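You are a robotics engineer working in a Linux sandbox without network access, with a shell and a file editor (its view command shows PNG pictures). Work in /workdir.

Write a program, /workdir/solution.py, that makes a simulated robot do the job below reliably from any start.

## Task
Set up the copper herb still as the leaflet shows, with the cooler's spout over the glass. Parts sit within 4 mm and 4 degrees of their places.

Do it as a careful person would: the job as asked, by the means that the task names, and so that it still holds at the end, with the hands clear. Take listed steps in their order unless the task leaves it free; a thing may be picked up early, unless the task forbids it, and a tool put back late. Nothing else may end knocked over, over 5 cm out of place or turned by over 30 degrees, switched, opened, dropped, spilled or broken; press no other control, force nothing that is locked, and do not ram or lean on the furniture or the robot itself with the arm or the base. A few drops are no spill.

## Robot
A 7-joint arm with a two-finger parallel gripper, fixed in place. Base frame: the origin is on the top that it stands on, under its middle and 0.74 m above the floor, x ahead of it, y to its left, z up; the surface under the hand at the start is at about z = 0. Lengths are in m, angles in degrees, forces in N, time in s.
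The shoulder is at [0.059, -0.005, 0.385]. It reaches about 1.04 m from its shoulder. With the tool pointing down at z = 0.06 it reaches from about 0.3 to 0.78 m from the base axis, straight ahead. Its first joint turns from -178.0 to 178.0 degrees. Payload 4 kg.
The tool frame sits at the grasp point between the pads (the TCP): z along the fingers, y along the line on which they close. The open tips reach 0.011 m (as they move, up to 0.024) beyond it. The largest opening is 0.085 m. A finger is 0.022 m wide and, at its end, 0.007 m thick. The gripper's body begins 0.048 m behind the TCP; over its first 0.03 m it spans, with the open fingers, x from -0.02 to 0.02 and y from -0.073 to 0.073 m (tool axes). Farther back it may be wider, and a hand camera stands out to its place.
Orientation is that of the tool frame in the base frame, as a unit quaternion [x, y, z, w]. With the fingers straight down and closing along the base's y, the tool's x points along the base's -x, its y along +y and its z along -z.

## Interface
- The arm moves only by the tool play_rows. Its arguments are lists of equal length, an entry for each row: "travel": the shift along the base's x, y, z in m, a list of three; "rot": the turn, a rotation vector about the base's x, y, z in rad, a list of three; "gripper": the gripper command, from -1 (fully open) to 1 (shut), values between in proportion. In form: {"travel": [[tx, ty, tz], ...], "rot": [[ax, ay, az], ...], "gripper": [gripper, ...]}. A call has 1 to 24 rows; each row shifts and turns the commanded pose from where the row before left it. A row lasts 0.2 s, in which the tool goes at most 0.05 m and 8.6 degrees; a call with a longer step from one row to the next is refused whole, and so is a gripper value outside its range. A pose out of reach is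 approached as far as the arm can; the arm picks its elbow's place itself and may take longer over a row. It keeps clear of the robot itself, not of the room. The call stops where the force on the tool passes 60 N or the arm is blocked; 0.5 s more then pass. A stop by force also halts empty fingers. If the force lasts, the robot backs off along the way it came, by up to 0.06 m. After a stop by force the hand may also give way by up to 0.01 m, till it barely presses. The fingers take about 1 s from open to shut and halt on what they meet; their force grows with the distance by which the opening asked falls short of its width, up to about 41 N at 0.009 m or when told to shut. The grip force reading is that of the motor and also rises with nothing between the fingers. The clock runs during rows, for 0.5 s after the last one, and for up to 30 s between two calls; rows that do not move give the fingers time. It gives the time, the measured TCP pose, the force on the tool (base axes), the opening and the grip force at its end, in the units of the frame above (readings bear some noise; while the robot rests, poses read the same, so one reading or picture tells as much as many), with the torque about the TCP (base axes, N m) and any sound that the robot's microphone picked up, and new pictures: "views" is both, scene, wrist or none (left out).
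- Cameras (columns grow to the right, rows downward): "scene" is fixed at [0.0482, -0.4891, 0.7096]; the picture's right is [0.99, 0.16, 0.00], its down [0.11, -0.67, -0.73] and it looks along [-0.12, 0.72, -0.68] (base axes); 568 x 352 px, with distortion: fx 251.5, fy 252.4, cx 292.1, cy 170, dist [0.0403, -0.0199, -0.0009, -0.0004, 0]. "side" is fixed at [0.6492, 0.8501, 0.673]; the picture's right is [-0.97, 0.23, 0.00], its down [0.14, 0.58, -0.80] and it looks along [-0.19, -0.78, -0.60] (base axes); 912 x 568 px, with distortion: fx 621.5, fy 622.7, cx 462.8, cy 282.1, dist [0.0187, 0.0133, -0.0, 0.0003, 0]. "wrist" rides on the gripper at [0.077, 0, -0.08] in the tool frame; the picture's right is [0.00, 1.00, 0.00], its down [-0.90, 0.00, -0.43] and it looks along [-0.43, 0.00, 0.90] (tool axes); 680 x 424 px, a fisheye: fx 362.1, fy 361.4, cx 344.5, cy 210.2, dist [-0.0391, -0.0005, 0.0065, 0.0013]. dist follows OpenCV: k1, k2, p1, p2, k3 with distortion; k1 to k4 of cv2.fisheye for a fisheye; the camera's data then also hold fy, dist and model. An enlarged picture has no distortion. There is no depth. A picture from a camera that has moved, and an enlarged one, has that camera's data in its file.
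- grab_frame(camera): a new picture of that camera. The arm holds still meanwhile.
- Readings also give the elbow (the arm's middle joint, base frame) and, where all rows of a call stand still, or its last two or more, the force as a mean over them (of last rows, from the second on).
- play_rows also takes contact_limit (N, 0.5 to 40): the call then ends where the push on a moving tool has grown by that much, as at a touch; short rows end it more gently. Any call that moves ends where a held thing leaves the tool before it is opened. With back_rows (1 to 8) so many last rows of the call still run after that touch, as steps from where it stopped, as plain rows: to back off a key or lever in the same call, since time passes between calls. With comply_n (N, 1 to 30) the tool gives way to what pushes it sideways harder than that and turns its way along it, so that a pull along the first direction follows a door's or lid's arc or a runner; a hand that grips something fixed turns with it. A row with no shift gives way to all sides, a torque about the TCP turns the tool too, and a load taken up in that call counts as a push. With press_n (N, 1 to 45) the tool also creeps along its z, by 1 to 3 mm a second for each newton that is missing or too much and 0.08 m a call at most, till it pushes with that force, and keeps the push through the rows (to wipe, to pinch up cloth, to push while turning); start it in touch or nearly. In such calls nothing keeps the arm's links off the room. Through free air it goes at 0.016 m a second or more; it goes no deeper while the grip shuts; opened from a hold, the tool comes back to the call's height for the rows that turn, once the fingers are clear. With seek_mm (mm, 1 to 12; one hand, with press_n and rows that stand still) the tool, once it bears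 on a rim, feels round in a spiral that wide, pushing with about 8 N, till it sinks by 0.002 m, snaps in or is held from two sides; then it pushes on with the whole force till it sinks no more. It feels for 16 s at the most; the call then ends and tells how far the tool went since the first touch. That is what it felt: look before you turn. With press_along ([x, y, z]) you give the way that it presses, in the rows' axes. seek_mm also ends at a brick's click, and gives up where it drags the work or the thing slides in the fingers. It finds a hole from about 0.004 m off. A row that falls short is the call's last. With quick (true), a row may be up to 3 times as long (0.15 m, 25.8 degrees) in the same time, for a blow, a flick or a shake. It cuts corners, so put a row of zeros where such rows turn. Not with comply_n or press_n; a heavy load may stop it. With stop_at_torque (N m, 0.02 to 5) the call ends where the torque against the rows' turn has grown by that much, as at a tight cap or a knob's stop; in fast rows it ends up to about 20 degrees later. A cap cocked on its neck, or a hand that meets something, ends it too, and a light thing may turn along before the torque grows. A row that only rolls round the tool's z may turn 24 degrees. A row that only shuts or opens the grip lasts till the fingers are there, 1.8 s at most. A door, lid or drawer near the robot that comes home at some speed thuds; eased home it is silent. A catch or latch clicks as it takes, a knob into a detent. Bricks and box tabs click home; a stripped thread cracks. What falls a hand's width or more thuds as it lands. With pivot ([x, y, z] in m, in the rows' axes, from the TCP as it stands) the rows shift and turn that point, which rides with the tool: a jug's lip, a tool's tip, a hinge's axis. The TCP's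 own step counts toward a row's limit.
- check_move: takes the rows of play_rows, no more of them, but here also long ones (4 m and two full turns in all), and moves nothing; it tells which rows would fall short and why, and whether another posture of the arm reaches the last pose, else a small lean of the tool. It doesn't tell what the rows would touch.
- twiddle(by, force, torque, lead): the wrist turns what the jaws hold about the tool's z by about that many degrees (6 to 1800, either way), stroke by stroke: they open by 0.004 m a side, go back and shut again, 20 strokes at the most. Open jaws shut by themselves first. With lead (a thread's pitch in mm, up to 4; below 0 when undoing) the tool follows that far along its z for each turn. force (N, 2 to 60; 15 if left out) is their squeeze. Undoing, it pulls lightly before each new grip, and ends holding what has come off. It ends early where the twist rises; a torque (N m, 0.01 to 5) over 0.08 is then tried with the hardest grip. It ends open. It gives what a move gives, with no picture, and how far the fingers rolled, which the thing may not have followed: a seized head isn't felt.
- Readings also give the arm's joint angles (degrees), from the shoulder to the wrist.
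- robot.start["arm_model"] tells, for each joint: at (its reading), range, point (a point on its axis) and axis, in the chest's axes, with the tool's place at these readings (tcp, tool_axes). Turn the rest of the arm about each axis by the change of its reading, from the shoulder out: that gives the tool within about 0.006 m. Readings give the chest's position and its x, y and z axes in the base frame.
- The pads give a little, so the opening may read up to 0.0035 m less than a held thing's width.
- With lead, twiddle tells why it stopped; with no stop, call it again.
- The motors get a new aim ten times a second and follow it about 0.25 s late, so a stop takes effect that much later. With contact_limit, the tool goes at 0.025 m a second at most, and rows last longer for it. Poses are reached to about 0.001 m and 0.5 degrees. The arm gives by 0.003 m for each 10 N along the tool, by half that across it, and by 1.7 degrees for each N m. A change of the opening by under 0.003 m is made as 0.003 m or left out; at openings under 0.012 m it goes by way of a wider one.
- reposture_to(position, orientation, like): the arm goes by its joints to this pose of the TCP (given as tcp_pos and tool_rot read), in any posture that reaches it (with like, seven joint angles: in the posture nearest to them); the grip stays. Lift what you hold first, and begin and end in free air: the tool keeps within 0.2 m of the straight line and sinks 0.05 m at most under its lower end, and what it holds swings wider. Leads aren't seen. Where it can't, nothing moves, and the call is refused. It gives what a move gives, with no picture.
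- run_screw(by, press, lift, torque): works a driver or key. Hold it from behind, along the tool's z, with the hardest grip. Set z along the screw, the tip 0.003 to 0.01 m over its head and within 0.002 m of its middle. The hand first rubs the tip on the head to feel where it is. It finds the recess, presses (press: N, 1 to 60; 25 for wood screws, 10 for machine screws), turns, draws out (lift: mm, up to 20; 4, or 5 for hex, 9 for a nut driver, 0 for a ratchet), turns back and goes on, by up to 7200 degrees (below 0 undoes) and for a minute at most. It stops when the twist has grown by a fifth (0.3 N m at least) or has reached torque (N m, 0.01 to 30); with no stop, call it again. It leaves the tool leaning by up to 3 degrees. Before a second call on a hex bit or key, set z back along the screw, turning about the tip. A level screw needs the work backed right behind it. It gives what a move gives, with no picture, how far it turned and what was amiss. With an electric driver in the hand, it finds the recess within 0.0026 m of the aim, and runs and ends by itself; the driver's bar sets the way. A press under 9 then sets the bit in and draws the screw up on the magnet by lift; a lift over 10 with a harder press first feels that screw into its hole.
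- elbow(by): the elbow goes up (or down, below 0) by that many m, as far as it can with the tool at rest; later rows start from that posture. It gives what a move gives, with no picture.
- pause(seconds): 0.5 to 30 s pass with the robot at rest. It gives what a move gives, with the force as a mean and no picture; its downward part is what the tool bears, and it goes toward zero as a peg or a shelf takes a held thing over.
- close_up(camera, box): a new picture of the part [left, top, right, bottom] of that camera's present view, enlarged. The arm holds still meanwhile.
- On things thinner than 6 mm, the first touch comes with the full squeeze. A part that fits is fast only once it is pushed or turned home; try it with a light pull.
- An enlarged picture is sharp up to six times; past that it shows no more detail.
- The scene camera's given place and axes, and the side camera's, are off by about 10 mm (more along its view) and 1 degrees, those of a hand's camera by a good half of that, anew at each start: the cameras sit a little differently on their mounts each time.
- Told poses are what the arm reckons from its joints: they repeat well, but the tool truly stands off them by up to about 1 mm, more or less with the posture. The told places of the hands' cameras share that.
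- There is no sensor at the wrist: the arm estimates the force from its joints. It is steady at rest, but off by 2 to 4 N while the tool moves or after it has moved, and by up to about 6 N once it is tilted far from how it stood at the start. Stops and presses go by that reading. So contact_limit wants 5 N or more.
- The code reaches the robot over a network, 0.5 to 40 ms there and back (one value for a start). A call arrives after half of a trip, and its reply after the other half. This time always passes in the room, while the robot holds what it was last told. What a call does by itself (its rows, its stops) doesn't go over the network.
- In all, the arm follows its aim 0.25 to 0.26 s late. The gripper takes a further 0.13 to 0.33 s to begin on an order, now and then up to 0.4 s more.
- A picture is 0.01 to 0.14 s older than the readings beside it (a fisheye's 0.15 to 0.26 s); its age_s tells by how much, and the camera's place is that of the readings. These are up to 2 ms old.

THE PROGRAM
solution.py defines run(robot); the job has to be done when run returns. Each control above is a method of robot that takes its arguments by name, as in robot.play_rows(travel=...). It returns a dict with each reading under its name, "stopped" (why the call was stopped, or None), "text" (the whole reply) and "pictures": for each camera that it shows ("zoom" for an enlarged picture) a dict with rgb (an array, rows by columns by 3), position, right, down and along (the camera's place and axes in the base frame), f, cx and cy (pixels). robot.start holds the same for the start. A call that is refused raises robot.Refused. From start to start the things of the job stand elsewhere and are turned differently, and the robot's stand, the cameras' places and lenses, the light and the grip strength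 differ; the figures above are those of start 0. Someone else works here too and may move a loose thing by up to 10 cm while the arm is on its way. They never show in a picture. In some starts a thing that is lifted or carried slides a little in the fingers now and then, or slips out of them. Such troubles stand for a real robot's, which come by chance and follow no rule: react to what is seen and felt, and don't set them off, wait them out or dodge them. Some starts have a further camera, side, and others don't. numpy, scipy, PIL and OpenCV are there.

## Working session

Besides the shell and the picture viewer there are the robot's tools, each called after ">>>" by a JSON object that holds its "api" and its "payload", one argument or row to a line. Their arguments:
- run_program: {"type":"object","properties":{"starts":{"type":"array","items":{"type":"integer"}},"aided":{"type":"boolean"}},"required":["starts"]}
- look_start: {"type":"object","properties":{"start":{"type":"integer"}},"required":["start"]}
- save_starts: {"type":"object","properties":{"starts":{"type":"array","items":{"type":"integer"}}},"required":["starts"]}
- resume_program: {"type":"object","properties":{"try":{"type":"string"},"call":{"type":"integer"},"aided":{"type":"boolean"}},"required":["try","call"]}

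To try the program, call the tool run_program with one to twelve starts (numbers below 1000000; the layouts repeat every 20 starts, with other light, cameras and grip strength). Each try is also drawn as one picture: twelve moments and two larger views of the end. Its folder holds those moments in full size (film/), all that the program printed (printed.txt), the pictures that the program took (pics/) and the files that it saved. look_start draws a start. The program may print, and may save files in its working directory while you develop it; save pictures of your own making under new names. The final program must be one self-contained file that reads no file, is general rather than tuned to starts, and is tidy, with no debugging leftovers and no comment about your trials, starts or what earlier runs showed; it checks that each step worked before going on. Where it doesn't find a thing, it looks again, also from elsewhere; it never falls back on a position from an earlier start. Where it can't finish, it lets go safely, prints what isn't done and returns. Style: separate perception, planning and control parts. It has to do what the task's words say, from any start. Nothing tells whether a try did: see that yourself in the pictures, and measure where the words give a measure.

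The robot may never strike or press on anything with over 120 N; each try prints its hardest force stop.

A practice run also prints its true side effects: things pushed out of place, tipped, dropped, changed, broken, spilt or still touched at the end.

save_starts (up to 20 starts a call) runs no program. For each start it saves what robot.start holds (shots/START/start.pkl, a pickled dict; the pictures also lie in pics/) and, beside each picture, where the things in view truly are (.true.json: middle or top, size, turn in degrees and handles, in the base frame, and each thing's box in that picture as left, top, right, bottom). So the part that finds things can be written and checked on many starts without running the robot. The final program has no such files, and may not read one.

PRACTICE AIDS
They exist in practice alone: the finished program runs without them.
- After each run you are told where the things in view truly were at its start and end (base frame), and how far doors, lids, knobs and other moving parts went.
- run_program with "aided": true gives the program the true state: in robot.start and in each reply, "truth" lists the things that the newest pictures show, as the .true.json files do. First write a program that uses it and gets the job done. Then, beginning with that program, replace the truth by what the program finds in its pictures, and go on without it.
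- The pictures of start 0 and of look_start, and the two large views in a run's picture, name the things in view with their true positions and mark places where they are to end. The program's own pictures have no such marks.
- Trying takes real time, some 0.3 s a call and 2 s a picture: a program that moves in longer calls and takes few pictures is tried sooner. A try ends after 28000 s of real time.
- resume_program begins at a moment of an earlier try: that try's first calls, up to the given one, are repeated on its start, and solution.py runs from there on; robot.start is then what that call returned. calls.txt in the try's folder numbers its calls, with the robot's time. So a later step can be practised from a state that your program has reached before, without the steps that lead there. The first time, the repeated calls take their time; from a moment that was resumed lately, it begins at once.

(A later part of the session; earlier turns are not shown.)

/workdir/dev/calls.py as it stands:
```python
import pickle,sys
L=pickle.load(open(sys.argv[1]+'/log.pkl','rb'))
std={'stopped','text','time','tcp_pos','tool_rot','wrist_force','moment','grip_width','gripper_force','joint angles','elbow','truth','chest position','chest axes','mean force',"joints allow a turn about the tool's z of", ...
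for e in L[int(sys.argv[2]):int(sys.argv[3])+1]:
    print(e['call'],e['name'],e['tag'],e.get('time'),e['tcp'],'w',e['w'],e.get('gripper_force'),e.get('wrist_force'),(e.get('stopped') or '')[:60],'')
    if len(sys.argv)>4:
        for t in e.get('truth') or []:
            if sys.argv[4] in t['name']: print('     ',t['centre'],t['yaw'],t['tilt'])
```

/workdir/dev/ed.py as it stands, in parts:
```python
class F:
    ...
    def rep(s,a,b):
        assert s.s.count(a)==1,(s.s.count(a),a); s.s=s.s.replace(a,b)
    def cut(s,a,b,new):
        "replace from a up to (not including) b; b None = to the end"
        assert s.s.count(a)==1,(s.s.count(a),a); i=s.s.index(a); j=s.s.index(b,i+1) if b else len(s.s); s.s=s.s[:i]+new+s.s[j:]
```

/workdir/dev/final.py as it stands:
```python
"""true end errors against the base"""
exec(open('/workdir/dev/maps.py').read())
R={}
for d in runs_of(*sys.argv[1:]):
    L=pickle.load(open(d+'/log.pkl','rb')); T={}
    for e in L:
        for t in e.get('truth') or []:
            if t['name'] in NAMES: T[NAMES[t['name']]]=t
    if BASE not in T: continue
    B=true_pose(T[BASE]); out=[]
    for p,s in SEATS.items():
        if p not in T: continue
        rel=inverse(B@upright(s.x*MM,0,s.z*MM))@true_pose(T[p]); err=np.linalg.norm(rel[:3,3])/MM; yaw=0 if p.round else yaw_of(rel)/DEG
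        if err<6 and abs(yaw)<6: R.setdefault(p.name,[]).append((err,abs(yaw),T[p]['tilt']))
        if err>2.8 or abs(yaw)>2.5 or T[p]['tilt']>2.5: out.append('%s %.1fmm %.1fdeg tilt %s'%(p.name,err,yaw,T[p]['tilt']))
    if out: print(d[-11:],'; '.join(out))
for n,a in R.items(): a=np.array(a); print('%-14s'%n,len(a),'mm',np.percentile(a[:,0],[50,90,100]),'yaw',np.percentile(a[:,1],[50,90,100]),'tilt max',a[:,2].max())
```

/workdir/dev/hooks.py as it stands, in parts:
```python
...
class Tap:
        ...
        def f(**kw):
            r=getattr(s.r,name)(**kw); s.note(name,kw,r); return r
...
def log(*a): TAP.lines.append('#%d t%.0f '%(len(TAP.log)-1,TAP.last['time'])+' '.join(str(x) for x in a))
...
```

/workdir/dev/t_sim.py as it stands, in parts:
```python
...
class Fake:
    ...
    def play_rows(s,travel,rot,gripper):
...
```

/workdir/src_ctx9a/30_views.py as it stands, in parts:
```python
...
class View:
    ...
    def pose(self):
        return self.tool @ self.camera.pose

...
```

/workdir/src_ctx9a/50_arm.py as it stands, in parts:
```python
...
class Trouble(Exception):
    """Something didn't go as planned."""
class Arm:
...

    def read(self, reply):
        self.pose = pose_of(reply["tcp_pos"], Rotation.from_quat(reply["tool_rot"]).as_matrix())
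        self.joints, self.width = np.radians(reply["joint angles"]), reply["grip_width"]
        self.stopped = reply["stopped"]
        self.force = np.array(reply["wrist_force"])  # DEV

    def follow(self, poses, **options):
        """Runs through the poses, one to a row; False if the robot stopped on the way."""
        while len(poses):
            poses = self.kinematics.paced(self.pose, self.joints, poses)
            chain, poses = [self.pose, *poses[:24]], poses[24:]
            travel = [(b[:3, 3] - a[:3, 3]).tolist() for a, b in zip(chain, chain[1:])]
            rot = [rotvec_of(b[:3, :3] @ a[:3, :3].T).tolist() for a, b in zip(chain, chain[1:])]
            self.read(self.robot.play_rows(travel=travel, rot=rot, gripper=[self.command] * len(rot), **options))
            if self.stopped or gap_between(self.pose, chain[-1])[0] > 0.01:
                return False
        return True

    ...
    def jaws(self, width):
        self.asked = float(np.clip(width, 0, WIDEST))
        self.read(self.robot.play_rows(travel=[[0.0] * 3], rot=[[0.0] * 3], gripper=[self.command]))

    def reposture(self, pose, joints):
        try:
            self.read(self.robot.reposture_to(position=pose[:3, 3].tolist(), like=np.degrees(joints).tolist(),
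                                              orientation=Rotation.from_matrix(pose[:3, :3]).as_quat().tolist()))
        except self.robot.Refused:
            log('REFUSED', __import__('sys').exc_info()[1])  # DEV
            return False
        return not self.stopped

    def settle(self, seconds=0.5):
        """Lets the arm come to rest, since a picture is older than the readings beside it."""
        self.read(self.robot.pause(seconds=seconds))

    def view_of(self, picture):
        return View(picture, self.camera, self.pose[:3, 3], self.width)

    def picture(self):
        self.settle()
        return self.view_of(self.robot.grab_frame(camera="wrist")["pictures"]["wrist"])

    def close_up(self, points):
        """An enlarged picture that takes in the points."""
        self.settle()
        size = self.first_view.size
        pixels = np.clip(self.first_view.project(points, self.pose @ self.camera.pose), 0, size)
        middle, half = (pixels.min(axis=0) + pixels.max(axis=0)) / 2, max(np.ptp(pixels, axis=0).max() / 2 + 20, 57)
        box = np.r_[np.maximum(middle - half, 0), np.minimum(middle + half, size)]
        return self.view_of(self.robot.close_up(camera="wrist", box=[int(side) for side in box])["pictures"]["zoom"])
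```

>>> {"api": "resume_program", "payload": {
  "try": "031_start109",
  "call": 1,
  "aided": true
}}

```text
start 109: the program ran to its end; ended at 564 s after 290 calls; force stops 0; side effects: none; picture: runs/032_start109/film.png
truly, at the start (base frame, m): still base middle [0.339, 0.139, 0.058], turned 150.0 degrees; spirit burner middle [0.423, 0.269, 0.02], turned 4.0 degrees; iron pot stand middle [0.742, 0.22, 0.029], turned -133.0 degrees; copper still pot middle [0.614, 0.136, 0.047], turned -158.0 degrees; herb basket middle [0.645, 0.346, 0.022], turned -139.0 degrees; copper onion dome middle [0.199, -0.04, 0.044], turned 126.0 degrees; liqueur glass middle [0.285, -0.261, 0.034], turned 61.0 degrees; copper cooler middle [0.342, -0.136, 0.053], turned 133.0 degrees; swan neck pipe middle [0.5, -0.028, 0.074], turned -123.0 degrees; pipe rest middle [0.5, -0.028, 0.04], turned -123.0 degrees
truly, at the end (base frame, m): still base middle [0.339, 0.139, 0.058], turned 150.0 degrees; spirit burner middle [0.416, 0.093, 0.035], turned -10.0 degrees; iron pot stand middle [0.418, 0.094, 0.044], turned 152.0 degrees; copper still pot middle [0.418, 0.093, 0.113], turned -143.0 degrees; herb basket middle [0.417, 0.093, 0.154], turned 161.0 degrees; copper onion dome middle [0.418, 0.092, 0.21], turned -144.0 degrees; liqueur glass middle [0.242, 0.195, 0.049], turned -15.0 degrees; copper cooler middle [0.283, 0.171, 0.153], turned 151.0 degrees; swan neck pipe middle [0.36, 0.126, 0.249], turned 149.0 degrees
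resumed ['stopped', 'text', 'time', 'tcp_pos', 'tool_rot', 'wrist_force', 'moment', 'grip_width', 'gripper_force', 'joint angles', 'elbow', "joints allow a turn about the tool's z of", 'chest position', 'chest axes', 'truth', 'pictures', 'arm_model']
#58 Setback: the hand didn't get through (stopped in row 19: the force on the tool changed by as much as was asked; the commanded pose now lies on the row's line, as far along as the tool got).
```

>>> {"api": "resume_program", "payload": {
  "try": "031_start107",
  "call": 1,
  "aided": true
}}

```text
start 107: the program ran to its end; ended at 688 s after 333 calls; force stops 0; side effects: none; picture: runs/033_start107/film.png
truly, at the start (base frame, m): still base middle [0.331, -0.157, 0.058], turned 69.0 degrees; spirit burner middle [0.235, 0.357, 0.02], turned -150.0 degrees; iron pot stand middle [0.169, 0.218, 0.029], turned 128.0 degrees; copper still pot middle [0.408, 0.19, 0.047], turned -48.0 degrees; herb basket middle [0.302, 0.262, 0.022], turned -65.0 degrees; copper onion dome middle [0.672, -0.271, 0.044], turned -167.0 degrees; liqueur glass middle [0.623, -0.111, 0.034], turned -20.0 degrees; copper cooler middle [0.506, -0.308, 0.053], turned -81.0 degrees; swan neck pipe middle [0.521, -0.006, 0.074], turned -62.0 degrees
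truly, at the end (base frame, m): still base middle [0.331, -0.157, 0.058], turned 69.0 degrees; spirit burner middle [0.299, -0.242, 0.035], turned -32.0 degrees; iron pot stand middle [0.299, -0.242, 0.044], turned 78.0 degrees; copper still pot middle [0.299, -0.242, 0.113], turned -48.0 degrees; herb basket middle [0.299, -0.243, 0.154], turned 174.0 degrees; copper onion dome middle [0.299, -0.243, 0.21], turned -151.0 degrees; liqueur glass middle [0.369, -0.053, 0.049], turned -56.0 degrees; copper cooler middle [0.353, -0.096, 0.153], turned 69.0 degrees; swan neck pipe middle [0.323, -0.179, 0.249], turned 69.0 degrees; pipe rest middle [0.521, -0.006, 0.04], turned -62.0 degrees
resumed ['stopped', 'text', 'time', 'tcp_pos', 'tool_rot', 'wrist_force', 'moment', 'grip_width', 'gripper_force', 'joint angles', 'elbow', "joints allow a turn about the tool's z of", 'chest position', 'chest axes', 'truth', 'pictures', 'arm_model']
#77 Setback: the spirit burner slipped out of the fingers.
```

```bash
cd /workdir && python dev/calls.py runs/032_start109 52 60 burner | cut -c1-170; sed -n 18,32p runs/032_start109/log.txt | cut -c1-150; grep -n 'slipped' -B6 -A12 runs/033_start107/log.txt | cut -c1-150
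```

```text
52 pause hover spirit burner 113.8 [0.4368, 0.2826, 0.123] w 0.0725 0.1 [0.6, -0.1, -0.4]  
      [0.423, 0.269, 0.02] 4.0 0
53 close_up hover spirit burner None [0.4368, 0.2826, 0.123] w 0.0725 None None  
      [0.423, 0.269, 0.02] 4.0 0
54 play_rows hover spirit burner 118.6 [0.4259, 0.2711, 0.041] w 0.0725 0.3 [-0.7, -0.1, 1.6] stopped in row 19: the force on the tool changed by as much  
      [0.479, 0.254, 0.02] 5.0 0
55 pause hover spirit burner 121.2 [0.4257, 0.2714, 0.041] w 0.0725 0.8 [-0.6, -0.4, 2.2]  
      [0.479, 0.254, 0.02] 5.0 0
56 play_rows hover spirit burner 121.9 [0.4257, 0.2714, 0.041] w 0.0725 1.0 [-0.6, -0.4, 2.1]  
      [0.479, 0.254, 0.02] 5.0 0
57 play_rows hover spirit burner 125.7 [0.4369, 0.283, 0.1186] w 0.0725 0.1 [-0.1, 0.6, 0.3]  
      [0.479, 0.254, 0.02] 5.0 0
58 pause hover spirit burner 129.2 [0.4369, 0.2829, 0.1182] w 0.0725 0.2 [-0.2, 0.6, 0.2]  
      [0.479, 0.254, 0.02] 5.0 0
59 play_rows search spirit burner 131.9 [0.4498, 0.2905, 0.2611] w 0.0725 0.0 [0.3, 1.0, 0.0]  
      [0.479, 0.254, 0.02] 5.0 0
60 pause search spirit burner 133.0 [0.4499, 0.2903, 0.2614] w 0.0725 0.1 [0.2, 1.0, -0.2]  
      [0.479, 0.254, 0.02] 5.0 0
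#48 t89 cand herb basket e0.34 c0.53 n836 lean 0.0 err [-0.1 -0.4  0. ] yaw 0.0 tilt 0
#48 t89 found herb basket e0.34 c0.53 n836 lean 0.0 err [-0.1 -0.4  0. ] yaw 0.0 tilt 0
#48 t89 PRINT       spirit burner 3 [(0.43, 0.44, 0.94, 0), (0.03, 0.05, 0.52, 0), (0.01, 0.04, 0.19, 0)]
#48 t89 cand spirit burner e0.44 c0.94 n864 lean 0.0 err [-0.3 -0.6  0. ] yaw 0.0 tilt 0
#48 t89 found spirit burner e0.44 c0.94 n864 lean 0.0 err [-0.3 -0.6  0. ] yaw 0.0 tilt 0
#48 t89 PRINT       glass 4 [(0.21, 0.27, 0.67, 0), (0.04, 0.06, 0.57, 0), (0.02, 0.04, 0.44, 0), (0.01, 0.03, 0.32, 0)]
#48 t89 cand glass e0.27 c0.67 n712 lean 0.0 err [ 0.6 -0.7  0. ] yaw 0.0 tilt 0
#48 t89 found glass e0.27 c0.67 n712 lean 0.0 err [ 0.6 -0.7  0. ] yaw 0.0 tilt 0
#48 t89 plan spirit burner cost 0.2 depth 8 lean 0>0 tool 12>12 
#53 t114 hover spirit burner e0.60 c0.92 n244 lean 0.0 err [ 0.3 -0.6  0.1] yaw 0.0 tilt 0
#58 t129 PRINT Setback: the hand didn't get through (stopped in row 19: the force on the tool changed by as much as was asked; the commanded pose now 
#74 t162 PRINT       spirit burner 65 [(0.42, 0.46, 0.92, 0), (0.14, 0.18, 0.81, 140), (0.13, 0.16, 0.84, 140), (0.11, 0.14, 0.79, 140), (0.11, 0.13, 
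#74 t162 cand spirit burner e0.46 c0.92 n656 lean 0.0 err [-0.1 -0.7  0. ] yaw 0.0 tilt 0
#74 t162 found spirit burner e0.46 c0.92 n656 lean 0.0 err [-0.1 -0.7  0. ] yaw 0.0 tilt 0
#74 t162 plan spirit burner cost 0.3 depth 8 lean 0>0 tool 12>12 
26-#45 t89 found glass e0.28 c0.73 n778 lean 0.0 err [ 1.2 -0.8  0. ] yaw 0.0 tilt 0
27-#45 t89 tight spirit burner 62.5
28-#58 t147 plan spirit burner cost 9.2 depth 8 lean 0>0 tool 34>34 
29-#65 t162 hover spirit burner e0.45 c0.97 n229 lean 0.0 err [-0.3 -0.6  0. ] yaw 0.0 tilt 0
30-#68 t168 open spirit burner e0.44 c0.55 n221 lean 0.0 err [-0.3 -0.8  0.2] yaw 0.0 tilt 0
31-#71 t171 shut spirit burner e0.43 c0.49 n181 lean 0.0 err [-0.4 -1.2  0.3] yaw 0.0 tilt 0
32:#77 t186 PRINT Setback: the spirit burner slipped out of the fingers.
33-#82 t200 REFUSED it found no way there; nothing moved
34-#94 t227 PRINT       spirit burner 65 [(0.51, 0.52, 0.91, 0), (0.14, 0.17, 0.77, 140), (0.14, 0.16, 0.74, 140), (0.14, 0.16, 0.76, 140), (0.14, 0.1
35-#94 t227 cand spirit burner e0.52 c0.91 n611 lean 0.0 err [ 0.6 -0.2  0. ] yaw 0.0 tilt 0
36-#94 t227 found spirit burner e0.52 c0.91 n611 lean 0.0 err [ 0.6 -0.2  0. ] yaw 0.0 tilt 0
37-#104 t255 review still base e0.53 c0.89 n2788 lean 0.0 err [-0.1 -0.8  0. ] yaw 0.3 tilt 0 change [-0.2  0.4  0. ] [ 0.   0.  -0.1]
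38-#104 t255 plan spirit burner cost 11.2 depth 8 lean 0>0 tool 12>12 
39-#107 t269 REFUSED it found no way there; nothing moved
40-#111 t276 hover spirit burner e0.47 c0.91 n244 lean 0.0 err [ 0.1  0.1 -0. ] yaw 0.0 tilt 0
41-#114 t282 open spirit burner e0.44 c0.89 n212 lean 0.0 err [-0.5  0.1  0.2] yaw 0.0 tilt 0
42-#117 t285 shut spirit burner e0.46 c0.80 n166 lean 0.0 err [-0.7 -0.3  0.4] yaw 0.0 tilt 0
43-#125 t314    hand kept 14 free 96 clarity 76 [ 0.5  0.2 -6.5] [ 0.  -0.3 -0.1]
44-#125 t314 above spirit burner e0.53 c0.80 n182 lean 0.3 err [ 0.7 -0.9  0.4] yaw 0.0 tilt 0 change [ 0.5 -0.1 -6.5] [-0.1 -0.3 -0.1]
```

```bash
cd /workdir && PYTHONPATH=dev python - <<'EOF'
from ed import F
with F('src/50_arm.py') as f:
    f.rep('''    def read(self, reply):
''','''    def call(self, control, **arguments):
        """Uses one of the robot's controls, and returns its reply."""
        try:
            return getattr(self.robot, control)(**arguments)
        except self.robot.Refused as refusal:
            log('REFUSED', control, refusal)  # DEV
            raise Trouble(f"the robot refused a call ({refusal})") from None

    def read(self, reply):
''')
    f.rep('''self.read(self.robot.play_rows(travel=travel, rot=rot, gripper=[self.command] * len(rot), **options))''',
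          '''self.read(self.call("play_rows", travel=travel, rot=rot, gripper=[self.command] * len(rot), **options))''')
    f.rep('''self.read(self.robot.play_rows(travel=[[0.0] * 3], rot=[[0.0] * 3], gripper=[self.command]))''',
          '''self.read(self.call("play_rows", travel=[[0.0] * 3], rot=[[0.0] * 3], gripper=[self.command]))''')
    f.cut('''    def reposture(self, pose, joints):''','''    def settle(''','''    def reposture(self, pose, joints):
        """Goes to a pose in the posture nearest to the joints; where the robot finds no way, nothing moves."""
        with contextlib.suppress(Trouble):
            self.read(self.call("reposture_to", position=pose[:3, 3].tolist(), like=np.degrees(joints).tolist(),
                                orientation=Rotation.from_matrix(pose[:3, :3]).as_quat().tolist()))

''')
    f.rep('''self.read(self.robot.pause(seconds=seconds))''','''self.read(self.call("pause", seconds=seconds))''')
    f.rep('''self.robot.grab_frame(camera="wrist")''','''self.call("grab_frame", camera="wrist")''')
    f.rep('''        box = np.r_[np.maximum(middle - half, 0), np.minimum(middle + half, size)]
        return self.view_of(self.robot.close_up(camera="wrist", box=[int(side) for side in box])["pictures"]["zoom"])''',
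'''        box = np.r_[np.maximum(middle - half, 0), np.minimum(middle + half, size)].astype(int).tolist()
        return self.view_of(self.call("close_up", camera="wrist", box=box)["pictures"]["zoom"])''')
EOF
grep -n 'reposture' -A4 src/50_arm.py | head -20; grep -n 'def settle' src/50_arm.py; ./mk.sh dev
```

```text
60:    def reposture(self, pose, joints):
61-        """Goes to a pose in the posture nearest to the joints; where the robot finds no way, nothing moves."""
62-        with contextlib.suppress(Trouble):
63:            self.read(self.call("reposture_to", position=pose[:3, 3].tolist(), like=np.degrees(joints).tolist(),
64-                                orientation=Rotation.from_matrix(pose[:3, :3]).as_quat().tolist()))
65-
66-    def settle(self, seconds=0.5):
67-        """Lets the arm come to rest, since a picture is older than the readings beside it."""
66:    def settle(self, seconds=0.5):
2293 solution.py
```

>>> {"api": "run_program", "payload": {
  "starts": [112,113,114,115,116,117,118,119,120,121,122,123],
  "aided": true
}}

```text
start 112: the program ran to its end; ended at 516 s after 277 calls; force stops 0; side effects: none; picture: runs/034_start112/film.png
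truly, at the start (base frame, m): still base middle [0.598, 0.188, 0.058], turned 97.0 degrees; spirit burner middle [0.411, 0.223, 0.02], turned 79.0 degrees; iron pot stand middle [0.212, 0.347, 0.029], turned 92.0 degrees; copper still pot middle [0.358, 0.397, 0.047], turned 103.0 degrees; herb basket middle [0.294, 0.21, 0.022], turned 23.0 degrees; copper onion dome middle [0.883, 0.203, 0.044], turned -72.0 degrees; liqueur glass middle [0.728, 0.216, 0.034], turned 126.0 degrees; copper cooler middle [0.713, 0.452, 0.053], turned -148.0 degrees; swan neck pipe middle [0.533, 0.415, 0.074], turned -2.0 degrees
truly, at the end (base frame, m): still base middle [0.598, 0.188, 0.058], turned 97.0 degrees; spirit burner middle [0.609, 0.099, 0.035], turned 71.0 degrees; iron pot stand middle [0.61, 0.098, 0.044], turned 25.0 degrees; copper still pot middle [0.61, 0.099, 0.113], turned 58.0 degrees; herb basket middle [0.609, 0.098, 0.154], turned -7.0 degrees; copper onion dome middle [0.609, 0.098, 0.21], turned -117.0 degrees; liqueur glass middle [0.583, 0.3, 0.049], turned 84.0 degrees; copper cooler middle [0.59, 0.253, 0.153], turned 98.0 degrees; swan neck pipe middle [0.601, 0.166, 0.249], turned 97.0 degrees; pipe rest middle [0.533, 0.415, 0.04], turned -2.0 degrees

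start 113: the program ran to its end; ended at 511 s after 266 calls; force stops 0; side effects: none; picture: runs/034_start113/film.png
truly, at the start (base frame, m): still base middle [0.412, -0.146, 0.058], turned 51.0 degrees; spirit burner middle [0.189, -0.018, 0.02], turned 179.0 degrees; iron pot stand middle [0.185, 0.226, 0.029], turned 57.0 degrees; copper still pot middle [0.371, 0.128, 0.047], turned -44.0 degrees; herb basket middle [0.277, 0.291, 0.022], turned 96.0 degrees; copper onion dome middle [0.635, -0.358, 0.044], turned 63.0 degrees; liqueur glass middle [0.562, -0.193, 0.034], turned -16.0 degrees; copper cooler middle [0.677, -0.139, 0.053], turned -125.0 degrees; swan neck pipe middle [0.535, 0.053, 0.074], turned -44.0 degrees; pipe rest middle [0.535, 0.053, 0.04], turned -44.0 degrees
truly, at the end (base frame, m): still base middle [0.412, -0.146, 0.058], turned 51.0 degrees; spirit burner middle [0.356, -0.216, 0.035], turned 110.0 degrees; iron pot stand middle [0.355, -0.216, 0.044], turned -12.0 degrees; copper still pot middle [0.356, -0.216, 0.113], turned -104.0 degrees; herb basket middle [0.356, -0.216, 0.154], turned -53.0 degrees; copper onion dome middle [0.357, -0.216, 0.21], turned 48.0 degrees; liqueur glass middle [0.483, -0.059, 0.049], turned 6.0 degrees; copper cooler middle [0.454, -0.096, 0.153], turned 51.0 degrees; swan neck pipe middle [0.399, -0.164, 0.249], turned 51.0 degrees

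start 114: the program ran to its end; ended at 601 s after 307 calls; force stops 0; side effects: none; picture: runs/034_start114/film.png
truly, at the start (base frame, m): still base middle [0.462, -0.269, 0.058], turned 12.0 degrees; spirit burner middle [0.404, 0.001, 0.02], turned 63.0 degrees; iron pot stand middle [0.308, -0.101, 0.029], turned 167.0 degrees; copper still pot middle [0.521, 0.074, 0.047], turned -101.0 degrees; herb basket middle [0.266, 0.14, 0.022], turned -12.0 degrees; copper onion dome middle [0.845, -0.39, 0.044], turned 57.0 degrees; liqueur glass middle [0.705, -0.332, 0.034], turned 113.0 degrees; copper cooler middle [0.793, -0.22, 0.053], turned 23.0 degrees; swan neck pipe middle [0.667, -0.062, 0.074], turned -27.0 degrees; pipe rest middle [0.667, -0.062, 0.04], turned -27.0 degrees; leaflet middle [0.82, 0.076, 0.133], turned -44.0 degrees
truly, at the end (base frame, m): still base middle [0.462, -0.269, 0.058], turned 12.0 degrees; spirit burner middle [0.374, -0.289, 0.035], turned 30.0 degrees; iron pot stand middle [0.374, -0.289, 0.044], turned -167.0 degrees; copper still pot middle [0.375, -0.288, 0.113], turned -70.0 degrees; herb basket middle [0.375, -0.288, 0.154], turned -57.0 degrees; copper onion dome middle [0.375, -0.289, 0.21], turned -17.0 degrees; liqueur glass middle [0.572, -0.246, 0.049], turned 34.0 degrees; copper cooler middle [0.526, -0.256, 0.153], turned 13.0 degrees; swan neck pipe middle [0.44, -0.275, 0.249], turned 12.0 degrees; pipe rest middle [0.667, -0.062, 0.04], turned -27.0 degrees
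#184 Setback: the dome slipped out of the fingers.

start 115: the program ran to its end; ended at 553 s after 292 calls; force stops 0; side effects: none; picture: runs/034_start115/film.png
truly, at the start (base frame, m): still base middle [0.338, -0.135, 0.058], turned -96.0 degrees; spirit burner middle [0.26, 0.082, 0.02], turned -97.0 degrees; iron pot stand middle [0.208, 0.188, 0.029], turned -70.0 degrees; copper still pot middle [0.428, 0.178, 0.047], turned -55.0 degrees; herb basket middle [0.296, 0.273, 0.022], turned -172.0 degrees; copper onion dome middle [0.756, -0.256, 0.044], turned 164.0 degrees; liqueur glass middle [0.582, 0.075, 0.034], turned -8.0 degrees; copper cooler middle [0.634, -0.174, 0.053], turned 93.0 degrees; swan neck pipe middle [0.539, -0.024, 0.074], turned -33.0 degrees; pipe rest middle [0.539, -0.024, 0.04], turned -33.0 degrees; leaflet middle [0.715, 0.191, 0.133], turned -46.0 degrees; lid middle [0.94, -0.021, 0.167], turned -45.0 degrees; glass storage jar middle [0.94, -0.021, 0.082], turned -45.0 degrees; funnel middle [0.905, -0.184, 0.063], turned -25.0 degrees
truly, at the end (base frame, m): still base middle [0.338, -0.135, 0.058], turned -96.0 degrees; spirit burner middle [0.347, -0.046, 0.035], turned 3.0 degrees; iron pot stand middle [0.346, -0.045, 0.044], turned -136.0 degrees; copper still pot middle [0.346, -0.045, 0.113], turned -70.0 degrees; herb basket middle [0.346, -0.044, 0.154], turned -172.0 degrees; copper onion dome middle [0.346, -0.045, 0.21], turned -76.0 degrees; liqueur glass middle [0.327, -0.245, 0.049], turned 4.0 degrees; copper cooler middle [0.331, -0.201, 0.153], turned -96.0 degrees; swan neck pipe middle [0.34, -0.112, 0.249], turned -95.0 degrees; pipe rest middle [0.539, -0.024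, 0.04], turned -33.0 degrees

start 116: the program ran to its end; ended at 646 s after 328 calls; force stops 0; side effects: none; picture: runs/034_start116/film.png
truly, at the start (base frame, m): still base middle [0.567, 0.154, 0.058], turned 97.0 degrees; spirit burner middle [0.368, 0.164, 0.02], turned 161.0 degrees; iron pot stand middle [0.182, 0.275, 0.029], turned -93.0 degrees; copper still pot middle [0.323, 0.387, 0.047], turned -175.0 degrees; herb basket middle [0.191, 0.406, 0.022], turned -21.0 degrees; copper onion dome middle [0.858, 0.218, 0.044], turned -21.0 degrees; liqueur glass middle [0.741, 0.255, 0.034], turned 13.0 degrees; copper cooler middle [0.691, 0.446, 0.053], turned 95.0 degrees; swan neck pipe middle [0.533, 0.4, 0.074], turned 13.0 degrees
truly, at the end (base frame, m): still base middle [0.567, 0.154, 0.058], turned 97.0 degrees; spirit burner middle [0.579, 0.065, 0.035], turned 123.0 degrees; iron pot stand middle [0.578, 0.064, 0.044], turned -160.0 degrees; copper still pot middle [0.578, 0.065, 0.113], turned 136.0 degrees; herb basket middle [0.578, 0.065, 0.154], turned 49.0 degrees; copper onion dome middle [0.578, 0.065, 0.21], turned -81.0 degrees; liqueur glass middle [0.553, 0.267, 0.049], turned -39.0 degrees; copper cooler middle [0.56, 0.219, 0.153], turned 98.0 degrees; swan neck pipe middle [0.57, 0.131, 0.249], turned 97.0 degrees
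#126 Setback: the pot is not where it should be.
#186 Setback: the herb basket slipped out of the fingers.

start 117: the program ran to its end; ended at 921 s after 434 calls; force stops 0; side effects: none; picture: runs/034_start117/film.png
truly, at the start (base frame, m): still base middle [0.496, 0.152, 0.058], turned 74.0 degrees; spirit burner middle [0.328, 0.298, 0.02], turned 75.0 degrees; iron pot stand middle [0.18, 0.23, 0.029], turned -108.0 degrees; copper still pot middle [0.269, 0.412, 0.047], turned 6.0 degrees; herb basket middle [0.101, 0.338, 0.022], turned 177.0 degrees; copper onion dome middle [0.734, 0.315, 0.044], turned -112.0 degrees; liqueur glass middle [0.72, 0.167, 0.034], turned -172.0 degrees; copper cooler middle [0.615, 0.449, 0.053], turned 175.0 degrees; swan neck pipe middle [0.455, 0.429, 0.074], turned -5.0 degrees
truly, at the end (base frame, m): still base middle [0.496, 0.152, 0.058], turned 74.0 degrees; spirit burner middle [0.472, 0.066, 0.035], turned 25.0 degrees; iron pot stand middle [0.471, 0.065, 0.044], turned 59.0 degrees; copper still pot middle [0.471, 0.066, 0.113], turned -35.0 degrees; herb basket middle [0.471, 0.065, 0.154], turned 74.0 degrees; copper onion dome middle [0.471, 0.065, 0.21], turned -172.0 degrees; liqueur glass middle [0.527, 0.259, 0.049], turned 157.0 degrees; copper cooler middle [0.515, 0.214, 0.153], turned 73.0 degrees; swan neck pipe middle [0.49, 0.13, 0.249], turned 74.0 degrees
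#72 Setback: the spirit burner slipped out of the fingers.
#161 Setback: the pot stand slipped out of the fingers.
#300 Setback: the herb basket is not where it should be.

start 118: the program ran to its end; ended at 611 s after 320 calls; force stops 0; side effects: none; picture: runs/034_start118/film.png
truly, at the start (base frame, m): still base middle [0.447, -0.142, 0.058], turned -20.0 degrees; spirit burner middle [0.191, -0.067, 0.02], turned -113.0 degrees; iron pot stand middle [0.331, 0.063, 0.029], turned 41.0 degrees; copper still pot middle [0.461, 0.142, 0.047], turned -44.0 degrees; herb basket middle [0.27, 0.318, 0.022], turned 33.0 degrees; copper onion dome middle [0.757, -0.315, 0.044], turned -61.0 degrees; liqueur glass middle [0.589, -0.311, 0.034], turned 99.0 degrees; copper cooler middle [0.708, -0.106, 0.053], turned 142.0 degrees; swan neck pipe middle [0.573, 0.021, 0.074], turned -37.0 degrees
truly, at the end (base frame, m): still base middle [0.447, -0.142, 0.058], turned -20.0 degrees; spirit burner middle [0.363, -0.11, 0.035], turned 149.0 degrees; iron pot stand middle [0.363, -0.11, 0.044], turned 8.0 degrees; copper still pot middle [0.363, -0.109, 0.113], turned -89.0 degrees; herb basket middle [0.363, -0.11, 0.154], turned 77.0 degrees; copper onion dome middle [0.363, -0.11, 0.21], turned 59.0 degrees; liqueur glass middle [0.552, -0.18, 0.049], turned 109.0 degrees; copper cooler middle [0.509, -0.164, 0.153], turned -20.0 degrees; swan neck pipe middle [0.427, -0.134, 0.249], turned -21.0 degrees
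#229 Setback: the cooler slipped out of the fingers.

start 119: the program ran to its end; ended at 426 s after 239 calls; force stops 0; side effects: none; picture: runs/034_start119/film.png
truly, at the start (base frame, m): still base middle [0.5, -0.21, 0.058], turned 180.0 degrees; spirit burner middle [0.913, -0.233, 0.02], turned -170.0 degrees; iron pot stand middle [0.743, -0.136, 0.029], turned 175.0 degrees; copper still pot middle [0.665, -0.343, 0.047], turned 0.0 degrees; herb basket middle [0.781, -0.247, 0.022], turned -19.0 degrees; copper onion dome middle [0.165, -0.298, 0.044], turned 28.0 degrees; liqueur glass middle [0.284, -0.261, 0.034], turned -46.0 degrees; copper cooler middle [0.267, -0.072, 0.053], turned 117.0 degrees; swan neck pipe middle [0.458, -0.352, 0.074], turned 170.0 degrees; pipe rest middle [0.458, -0.352, 0.04], turned 170.0 degrees
truly, at the end (base frame, m): still base middle [0.5, -0.21, 0.058], turned 180.0 degrees; spirit burner middle [0.589, -0.21, 0.035], turned 86.0 degrees; iron pot stand middle [0.59, -0.21, 0.044], turned 146.0 degrees; copper still pot middle [0.591, -0.21, 0.113], turned 16.0 degrees; herb basket middle [0.591, -0.21, 0.154], turned -3.0 degrees; copper onion dome middle [0.591, -0.211, 0.21], turned 119.0 degrees; liqueur glass middle [0.387, -0.211, 0.049], turned -31.0 degrees; copper cooler middle [0.435, -0.21, 0.153], turned -179.0 degrees; swan neck pipe middle [0.523, -0.21, 0.249], turned 180.0 degrees; pipe rest middle [0.458, -0.352, 0.04], turned 170.0 degrees

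start 120: the program ran to its end; ended at 722 s after 348 calls; force stops 0; side effects: none; picture: runs/034_start120/film.png
truly, at the start (base frame, m): still base middle [0.355, 0.136, 0.058], turned 127.0 degrees; spirit burner middle [0.512, 0.245, 0.02], turned -6.0 degrees; iron pot stand middle [0.684, 0.347, 0.029], turned -154.0 degrees; copper still pot middle [0.68, 0.142, 0.047], turned -151.0 degrees; herb basket middle [0.811, 0.286, 0.022], turned -132.0 degrees; copper onion dome middle [0.153, -0.149, 0.044], turned 145.0 degrees; liqueur glass middle [0.231, -0.259, 0.034], turned 147.0 degrees; copper cooler middle [0.391, -0.158, 0.053], turned -104.0 degrees; swan neck pipe middle [0.546, -0.008, 0.074], turned -136.0 degrees; pipe rest middle [0.546, -0.008, 0.04], turned -136.0 degrees
truly, at the end (base frame, m): still base middle [0.355, 0.136, 0.058], turned 127.0 degrees; spirit burner middle [0.409, 0.064, 0.035], turned -29.0 degrees; iron pot stand middle [0.41, 0.064, 0.044], turned -163.0 degrees; copper still pot middle [0.409, 0.063, 0.113], turned -166.0 degrees; herb basket middle [0.409, 0.063, 0.154], turned 123.0 degrees; copper onion dome middle [0.409, 0.063, 0.21], turned -116.0 degrees; liqueur glass middle [0.288, 0.225, 0.049], turned -101.0 degrees; copper cooler middle [0.316, 0.188, 0.153], turned 126.0 degrees; swan neck pipe middle [0.369, 0.118, 0.249], turned 127.0 degrees
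#111 Setback: the hand didn't get through (stopped in row 18: the force on the tool changed by as much as was asked; the commanded pose now lies on the row's line, as far along as the tool got).
#198 Setback: the herb basket slipped out of the fingers.

start 121: the program ran to its end; ended at 496 s after 270 calls; force stops 0; side effects: none; picture: runs/034_start121/film.png
truly, at the start (base frame, m): still base middle [0.299, 0.001, 0.058], turned 60.0 degrees; spirit burner middle [0.554, 0.139, 0.02], turned 75.0 degrees; iron pot stand middle [0.611, 0.263, 0.029], turned -143.0 degrees; copper still pot middle [0.536, -0.019, 0.047], turned -136.0 degrees; herb basket middle [0.632, 0.075, 0.022], turned -156.0 degrees; copper onion dome middle [0.051, -0.191, 0.044], turned 127.0 degrees; liqueur glass middle [0.07, -0.302, 0.034], turned -25.0 degrees; copper cooler middle [0.261, -0.303, 0.053], turned -10.0 degrees; swan neck pipe middle [0.383, -0.192, 0.074], turned -165.0 degrees; leaflet middle [0.578, -0.338, 0.133], turned -140.0 degrees; lid middle [0.332, -0.587, 0.167], turned -135.0 degrees; pipe rest middle [0.383, -0.192, 0.04], turned -165.0 degrees; glass storage jar middle [0.332, -0.587, 0.082], turned -135.0 degrees; lid middle [0.24, -0.707, 0.246], turned -125.0 degrees; funnel middle [0.17, -0.552, 0.063], turned -115.0 degrees
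truly, at the end (base frame, m): still base middle [0.299, 0.001, 0.058], turned 60.0 degrees; spirit burner middle [0.253, -0.077, 0.035], turned -63.0 degrees; iron pot stand middle [0.253, -0.078, 0.044], turned -79.0 degrees; copper still pot middle [0.252, -0.077, 0.113], turned 133.0 degrees; herb basket middle [0.253, -0.077, 0.154], turned 103.0 degrees; copper onion dome middle [0.253, -0.077, 0.21], turned -158.0 degrees; liqueur glass middle [0.356, 0.096, 0.049], turned 109.0 degrees; copper cooler middle [0.332, 0.057, 0.153], turned 60.0 degrees; swan neck pipe middle [0.288, -0.019, 0.249], turned 60.0 degrees; pipe rest middle [0.383, -0.192, 0.04], turned -165.0 degrees

start 122: the program ran to its end; ended at 477 s after 255 calls; force stops 0; side effects: none; picture: runs/034_start122/film.png
truly, at the start (base frame, m): still base middle [0.162, -0.462, 0.058], turned -1.0 degrees; spirit burner middle [0.203, -0.046, 0.02], turned 12.0 degrees; iron pot stand middle [0.161, -0.232, 0.029], turned -23.0 degrees; copper still pot middle [0.378, -0.146, 0.047], turned 4.0 degrees; herb basket middle [0.392, 0.017, 0.022], turned 71.0 degrees; copper onion dome middle [0.155, -0.705, 0.044], turned 13.0 degrees; liqueur glass middle [0.315, -0.673, 0.034], turned 113.0 degrees; copper cooler middle [0.157, -0.581, 0.053], turned 172.0 degrees; swan neck pipe middle [0.426, -0.385, 0.074], turned -89.0 degrees; pipe rest middle [0.426, -0.385, 0.04], turned -89.0 degrees; leaflet middle [0.605, -0.419, 0.133], turned -81.0 degrees
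truly, at the end (base frame, m): still base middle [0.162, -0.462, 0.058], turned -1.0 degrees; spirit burner middle [0.072, -0.459, 0.035], turned -94.0 degrees; iron pot stand middle [0.073, -0.459, 0.044], turned -26.0 degrees; copper still pot middle [0.072, -0.46, 0.113], turned -56.0 degrees; herb basket middle [0.072, -0.459, 0.154], turned 176.0 degrees; copper onion dome middle [0.072, -0.459, 0.21], turned 13.0 degrees; liqueur glass middle [0.275, -0.465, 0.049], turned 67.0 degrees; copper cooler middle [0.228, -0.464, 0.153], turned -1.0 degrees; swan neck pipe middle [0.139, -0.461, 0.249], turned -2.0 degrees

start 123: the program ran to its end; ended at 525 s after 276 calls; force stops 0; side effects: none; picture: runs/034_start123/film.png
truly, at the start (base frame, m): still base middle [0.429, -0.228, 0.058], turned 35.0 degrees; spirit burner middle [0.431, -0.008, 0.02], turned -43.0 degrees; iron pot stand middle [0.317, 0.062, 0.029], turned 100.0 degrees; copper still pot middle [0.532, 0.072, 0.047], turned -55.0 degrees; herb basket middle [0.366, 0.2, 0.022], turned 147.0 degrees; copper onion dome middle [0.748, -0.403, 0.044], turned -125.0 degrees; liqueur glass middle [0.58, -0.282, 0.034], turned -156.0 degrees; copper cooler middle [0.758, -0.225, 0.053], turned -92.0 degrees; swan neck pipe middle [0.644, -0.098, 0.074], turned -60.0 degrees; wicker basket middle [0.46, 0.403, 0.065], turned -43.0 degrees; ball of twine middle [0.24, 0.297, 0.035], turned -45.0 degrees; leaflet middle [0.809, 0.087, 0.133], turned -50.0 degrees; pipe rest middle [0.644, -0.098, 0.04], turned -60.0 degrees
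truly, at the end (base frame, m): still base middle [0.429, -0.228, 0.058], turned 35.0 degrees; spirit burner middle [0.355, -0.279, 0.035], turned -82.0 degrees; iron pot stand middle [0.355, -0.279, 0.044], turned 59.0 degrees; copper still pot middle [0.355, -0.279, 0.113], turned -100.0 degrees; herb basket middle [0.355, -0.279, 0.154], turned -124.0 degrees; copper onion dome middle [0.355, -0.28, 0.21], turned -64.0 degrees; liqueur glass middle [0.52, -0.163, 0.049], turned -150.0 degrees; copper cooler middle [0.481, -0.19, 0.153], turned 35.0 degrees; swan neck pipe middle [0.41, -0.241, 0.249], turned 35.0 degrees
#125 Setback: the pot is not where it should be.
```

```bash
cd /workdir; python dev/final.py 034 | cut -c1-160; cat dev/summ.py | head -20; python dev/summ.py 034 | cut -c1-150 | head -70
```

```text
spirit burner  12 mm [0.98 1.34 1.43] yaw [0. 0. 0.] tilt max 0.0
glass          12 mm [1.24 1.84 2.23] yaw [0. 0. 0.] tilt max 0.0
pot stand      12 mm [1.04 1.49 1.74] yaw [0. 0. 0.] tilt max 0.0
pot            12 mm [1.04 1.95 2.29] yaw [0. 0. 0.] tilt max 0.0
herb basket    12 mm [1.   1.42 2.05] yaw [0. 0. 0.] tilt max 0.0
dome           12 mm [1.24 1.62 1.65] yaw [0. 0. 0.] tilt max 0.0
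cooler         12 mm [1.   1.38 1.76] yaw [0.5 1.  1. ] tilt max 0.0
pipe           12 mm [0.65 1.26 1.32] yaw [0. 1. 1.] tilt max 0.0
"""notable lines of runs"""
import sys,re,glob
for pat in sys.argv[1:]:
  for f in sorted(glob.glob(f'/workdir/runs/{pat}*/log.txt')):
    out=[]
    for l in open(f):
        l=l.rstrip(); w=l.split()
        if len(w)<3: continue
        k=w[2]; m=re.search(r'e(-?[\d.]+) c([\d.]+) n(\d+) lean ([\d.]+)',l); er=re.search(r'err \[([^\]]*)\] yaw (\S+) tilt (\S+)',l); ch=re.search(r'change \[([^\]]*)\] \[([^\]]*)\]',l)
        bad=False
        if m:
            e,c,n,lean=map(float,m.groups())
            if k=='cand': bad=e<.22
            elif k=='review': bad=n>150 and (e<.2 or c<.25)
            else: bad=e<.22 or c<.2 or n<70
            if er and k not in('cand',): bad|=max(abs(float(x)) for x in er.group(1).split())>2.5 or abs(float(er.group(2)))>2
            if ch and n>150*(k=='review'): bad|=max(abs(float(x)) for x in (ch.group(1)+' '+ch.group(2)).split())>2
        elif k=='touch': bad=max(abs(float(x)) for x in re.search(r'\[([^\]]*)\]',l).group(1).split())>2 or 'False' in l
        elif k=='plan': bad=float(re.search(r'cost (\S+)',l).group(1))>12 or 'depth 0' in l
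        elif k=='PRINT': bad='PRINT    ' not in l and 'set up' not in l
034_start112
   #17 t32 REFUSED reposture_to it found no way there; nothing moved
   #44 t86 cand cooler e0.19 c0.95 n804 lean 0.0 err [0.9 2.4 0. ] yaw -1.2 tilt 0
   #207 t386 under still base e0.63 c1.00 n57 lean 0.0 err [0.  0.8 0. ] yaw 0.1 tilt 0 change [ 0.3 -0.5  0. ] [ 0.   0.  -0.1]
   #213 t397 plan cooler cost 14.3 depth 16 lean 0>0 tool 24>24
034_start113
   #92 t191 above glass e0.36 c0.43 n254 lean 0.2 err [0.7 0.6 2. ] yaw 0.0 tilt 0 change [ 0.8 -0.2  2.7] [-0.2  0.1 -0.1]
   #170 t342 under still base e0.71 c1.00 n62 lean 0.0 err [ 0.7  0.3 -0. ] yaw -0.0 tilt 0 change [ 0.   0.5 -0. ] [ 0.  0. -0.]
   #195 t385 under still base e0.74 c0.86 n43 lean 0.0 err [ 1.1 -0.  -0. ] yaw 0.0 tilt 0 change [-0.  0. -0.] [0. 0. 0.]
   #245 t478 above pipe e0.54 c0.75 n168 lean 1.8 err [0.5 0.3 3.6] yaw -0.3 tilt 1 change [3.7 0.1 1.3] [ 1.9 -0.5 -0.9]
   #248 t480 above pipe e0.54 c0.75 n167 lean 0.1 err [ 0.2 -0.3  4. ] yaw -0.9 tilt 1 change [ 0.  -0.1  0.2] [0. 0. 0.]
   #252 t486 touch pipe [-0.  -1.   2.3] [ 1.1 -0.6 -1.1] True
   #266 t511 review pot stand e0.35 c0.93 n463 lean 2.6 err [1.8 0.5 1.6] yaw 0.0 tilt 0 change [ 0.1 -0.6  0.8] [2.4 0.9 0. ]
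034_start114
   #184 t359 PRINT Setback: the dome slipped out of the fingers.
   #240 t484 under still base e0.00 c0.00 n0 lean 0.0 err [-0.3 -1.   0. ] yaw 0.0 tilt 0 change [0. 0. 0.] [0. 0. 0.]
   #261 t522 above cooler e0.44 c0.75 n331 lean 1.0 err [-0.8 -0.3  1. ] yaw -0.4 tilt 1 change [ 0.3  2.9 -5.1] [-0.5  0.8  8.4]
034_start115
   #31 t59 REFUSED reposture_to it found no way there; nothing moved
   #51 t101 cand pot e0.20 c0.99 n1100 lean 0.0 err [-0.5  0.7  0. ] yaw 0.0 tilt 0
   #60 t123 cand pot stand e0.16 c0.72 n1931 lean 0.0 err [-1.  0.  0.] yaw 0.0 tilt 0
   #67 t144 cand herb basket e0.21 c0.77 n731 lean 0.0 err [-1.1  0.9  0. ] yaw 0.0 tilt 0
   #118 t251 above glass e0.32 c0.33 n289 lean 1.4 err [-0.3 -0.5  2.4] yaw 0.0 tilt 1 change [  1.1  -0.7 -13.4] [-1.4  0.2  0.3]
   #121 t256 above glass e0.29 c0.13 n289 lean 0.1 err [ 0.3 -1.   1.7] yaw 0.0 tilt 0 change [-0.1 -0.1  0. ] [-0.1  0.1  0. ]
   #197 t385 under still base e0.73 c1.00 n20 lean 0.0 err [ 0.9 -1.1  0. ] yaw 0.8 tilt 0 change [1.4 1.5 0. ] [0.  0.  0.3]
034_start116
   #14 t28 REFUSED reposture_to it found no way there; nothing moved
   #41 t78 found cooler e0.39 c0.91 n928 lean 0.0 err [-1.  -0.8  0. ] yaw 2.2 tilt 0
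   #122 t236 open pot e0.05 c0.41 n367 lean 0.0 err [33.8 60.8 -0. ] yaw 0.0 tilt 0
   #126 t247 PRINT Setback: the pot is not where it should be.
   #186 t376 PRINT Setback: the herb basket slipped out of the fingers.
034_start117
   #40 t74 cand cooler e0.20 c0.93 n1287 lean 0.0 err [-0.2 -0.6  0. ] yaw 0.6 tilt 0
   #47 t92 cand pot stand e0.18 c0.94 n1563 lean 0.0 err [-1.9  0.2  0. ] yaw 0.0 tilt 0
   #72 t153 PRINT Setback: the spirit burner slipped out of the fingers.
   #161 t325 PRINT Setback: the pot stand slipped out of the fingers.
   #169 t343 REFUSED reposture_to it found no way there; nothing moved
   #180 t379 REFUSED reposture_to it found no way there; nothing moved
   #198 t415 tight pot stand 105.6
   #210 t472 plan pot stand cost 105.5 depth 0 lean 90>0 tool 30>64
   #210 t472 access pot stand 80.21137680541264 80.21137680541264
   #226 t529 above pot stand e0.52 c1.00 n404 lean 12.6 err [0.7 1.  0.2] yaw 0.0 tilt 13 change [ 7.1  0.5 -0.6] [  1.2 -12.4   0.8]
   #231 t533 under still base e0.00 c0.00 n0 lean 0.0 err [-0.8 -0.6  0. ] yaw -0.1 tilt 0 change [-0. -0.  0.] [0. 0. 0.]
   #286 t637 touch pot [-0.1  0.3  2.6] [ 0.3  2.3 -3.7] True
   #296 t659 hover herb basket e0.07 c0.40 n326 lean 0.0 err [-0.8 -5.8  0.1] yaw 0.0 tilt 0
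   #300 t670 PRINT Setback: the herb basket is not where it should be.
   #305 t680 REFUSED reposture_to it found no way there; nothing moved
034_start118
   #21 t35 REFUSED reposture_to it found no way there; nothing moved
   #66 t132 above spirit burner e0.53 c0.57 n190 lean 2.5 err [-0.6 -0.5 -0.5] yaw 0.0 tilt 2 change [ 0.  -0.  -5.7] [ 0.1 -3.  -0.2]
   #147 t259 tight herb basket 28.3
   #180 t346 under still base e0.00 c0.00 n0 lean 0.0 err [0.3 0.7 0. ] yaw -0.4 tilt 0 change [ 0. -0.  0.] [0. 0. 0.]
   #229 t435 PRINT Setback: the cooler slipped out of the fingers.
   #275 t538 above cooler e0.51 c0.77 n323 lean 0.3 err [-0.1 -0.3 -0.2] yaw 0.5 tilt 0 change [-0.  -0.6 -2.5] [-0.1  0.4 -2. ]
   #298 t577 above pipe e0.61 c0.95 n180 lean 1.3 err [ 0.6 -0.1  2. ] yaw -0.9 tilt 1 change [ 4.6  0.5 -2.1] [0.9 0.2 0. ]
   #319 t612 review pot stand e0.31 c1.00 n523 lean 1.8 err [0.4 0.8 2.3] yaw 0.0 tilt 0 change [ 0.5 -0.8  2.3] [ 0.6 -1.6 -0. ]
034_start119
   #82 t158 under still base e0.53 c1.00 n46 lean 0.0 err [1.1 0.4 0. ] yaw -0.0 tilt 0 change [-1.1 -0.4  0. ] [ 0.  0. -0.]
034_start120
   #111 t222 PRINT Setback: the hand didn't get through (stopped in row 18: the force on the tool changed by as much as was asked; the commanded pose 
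   #198 t409 PRINT Setback: the herb basket slipped out of the fingers.
   #277 t570 under still base e0.00 c0.00 n0 lean 0.0 err [ 0.2  0.2 -0. ] yaw -0.3 tilt 0 change [ 0.  0. -0.] [0. 0. 0.]
034_start121
   #74 t150 above spirit burner e0.47 c0.54 n174 lean 0.5 err [0.8 0.1 1. ] yaw 0.0 tilt 1 change [ 0.1  0.  -2.5] [ 0.5 -0.  -0.5]
   #121 t232 shut pot stand e0.17 c1.00 n566 lean 0.0 err [-0.   0.2 -1.8] yaw 0.0 tilt 2
   #127 t247 above pot stand e0.41 c1.00 n566 lean 2.6 err [-0.1  0.3 -0.1] yaw 0.0 tilt 3 change [-1.2  0.   1.7] [-2.4 -0.5 -1.9]
   #205 t378 under still base e0.70 c0.92 n56 lean 0.0 err [ 1.8 -0.9  0. ] yaw -0.4 tilt 0 change [-0.  -1.5  0. ] [0. 0. 0.]
034_start122
   #165 t318 under still base e0.00 c0.00 n0 lean 0.0 err [0.5 0.1 0. ] yaw -0.4 tilt 0 change [-0. -0.  0.] [0. 0. 0.]
034_start123
```

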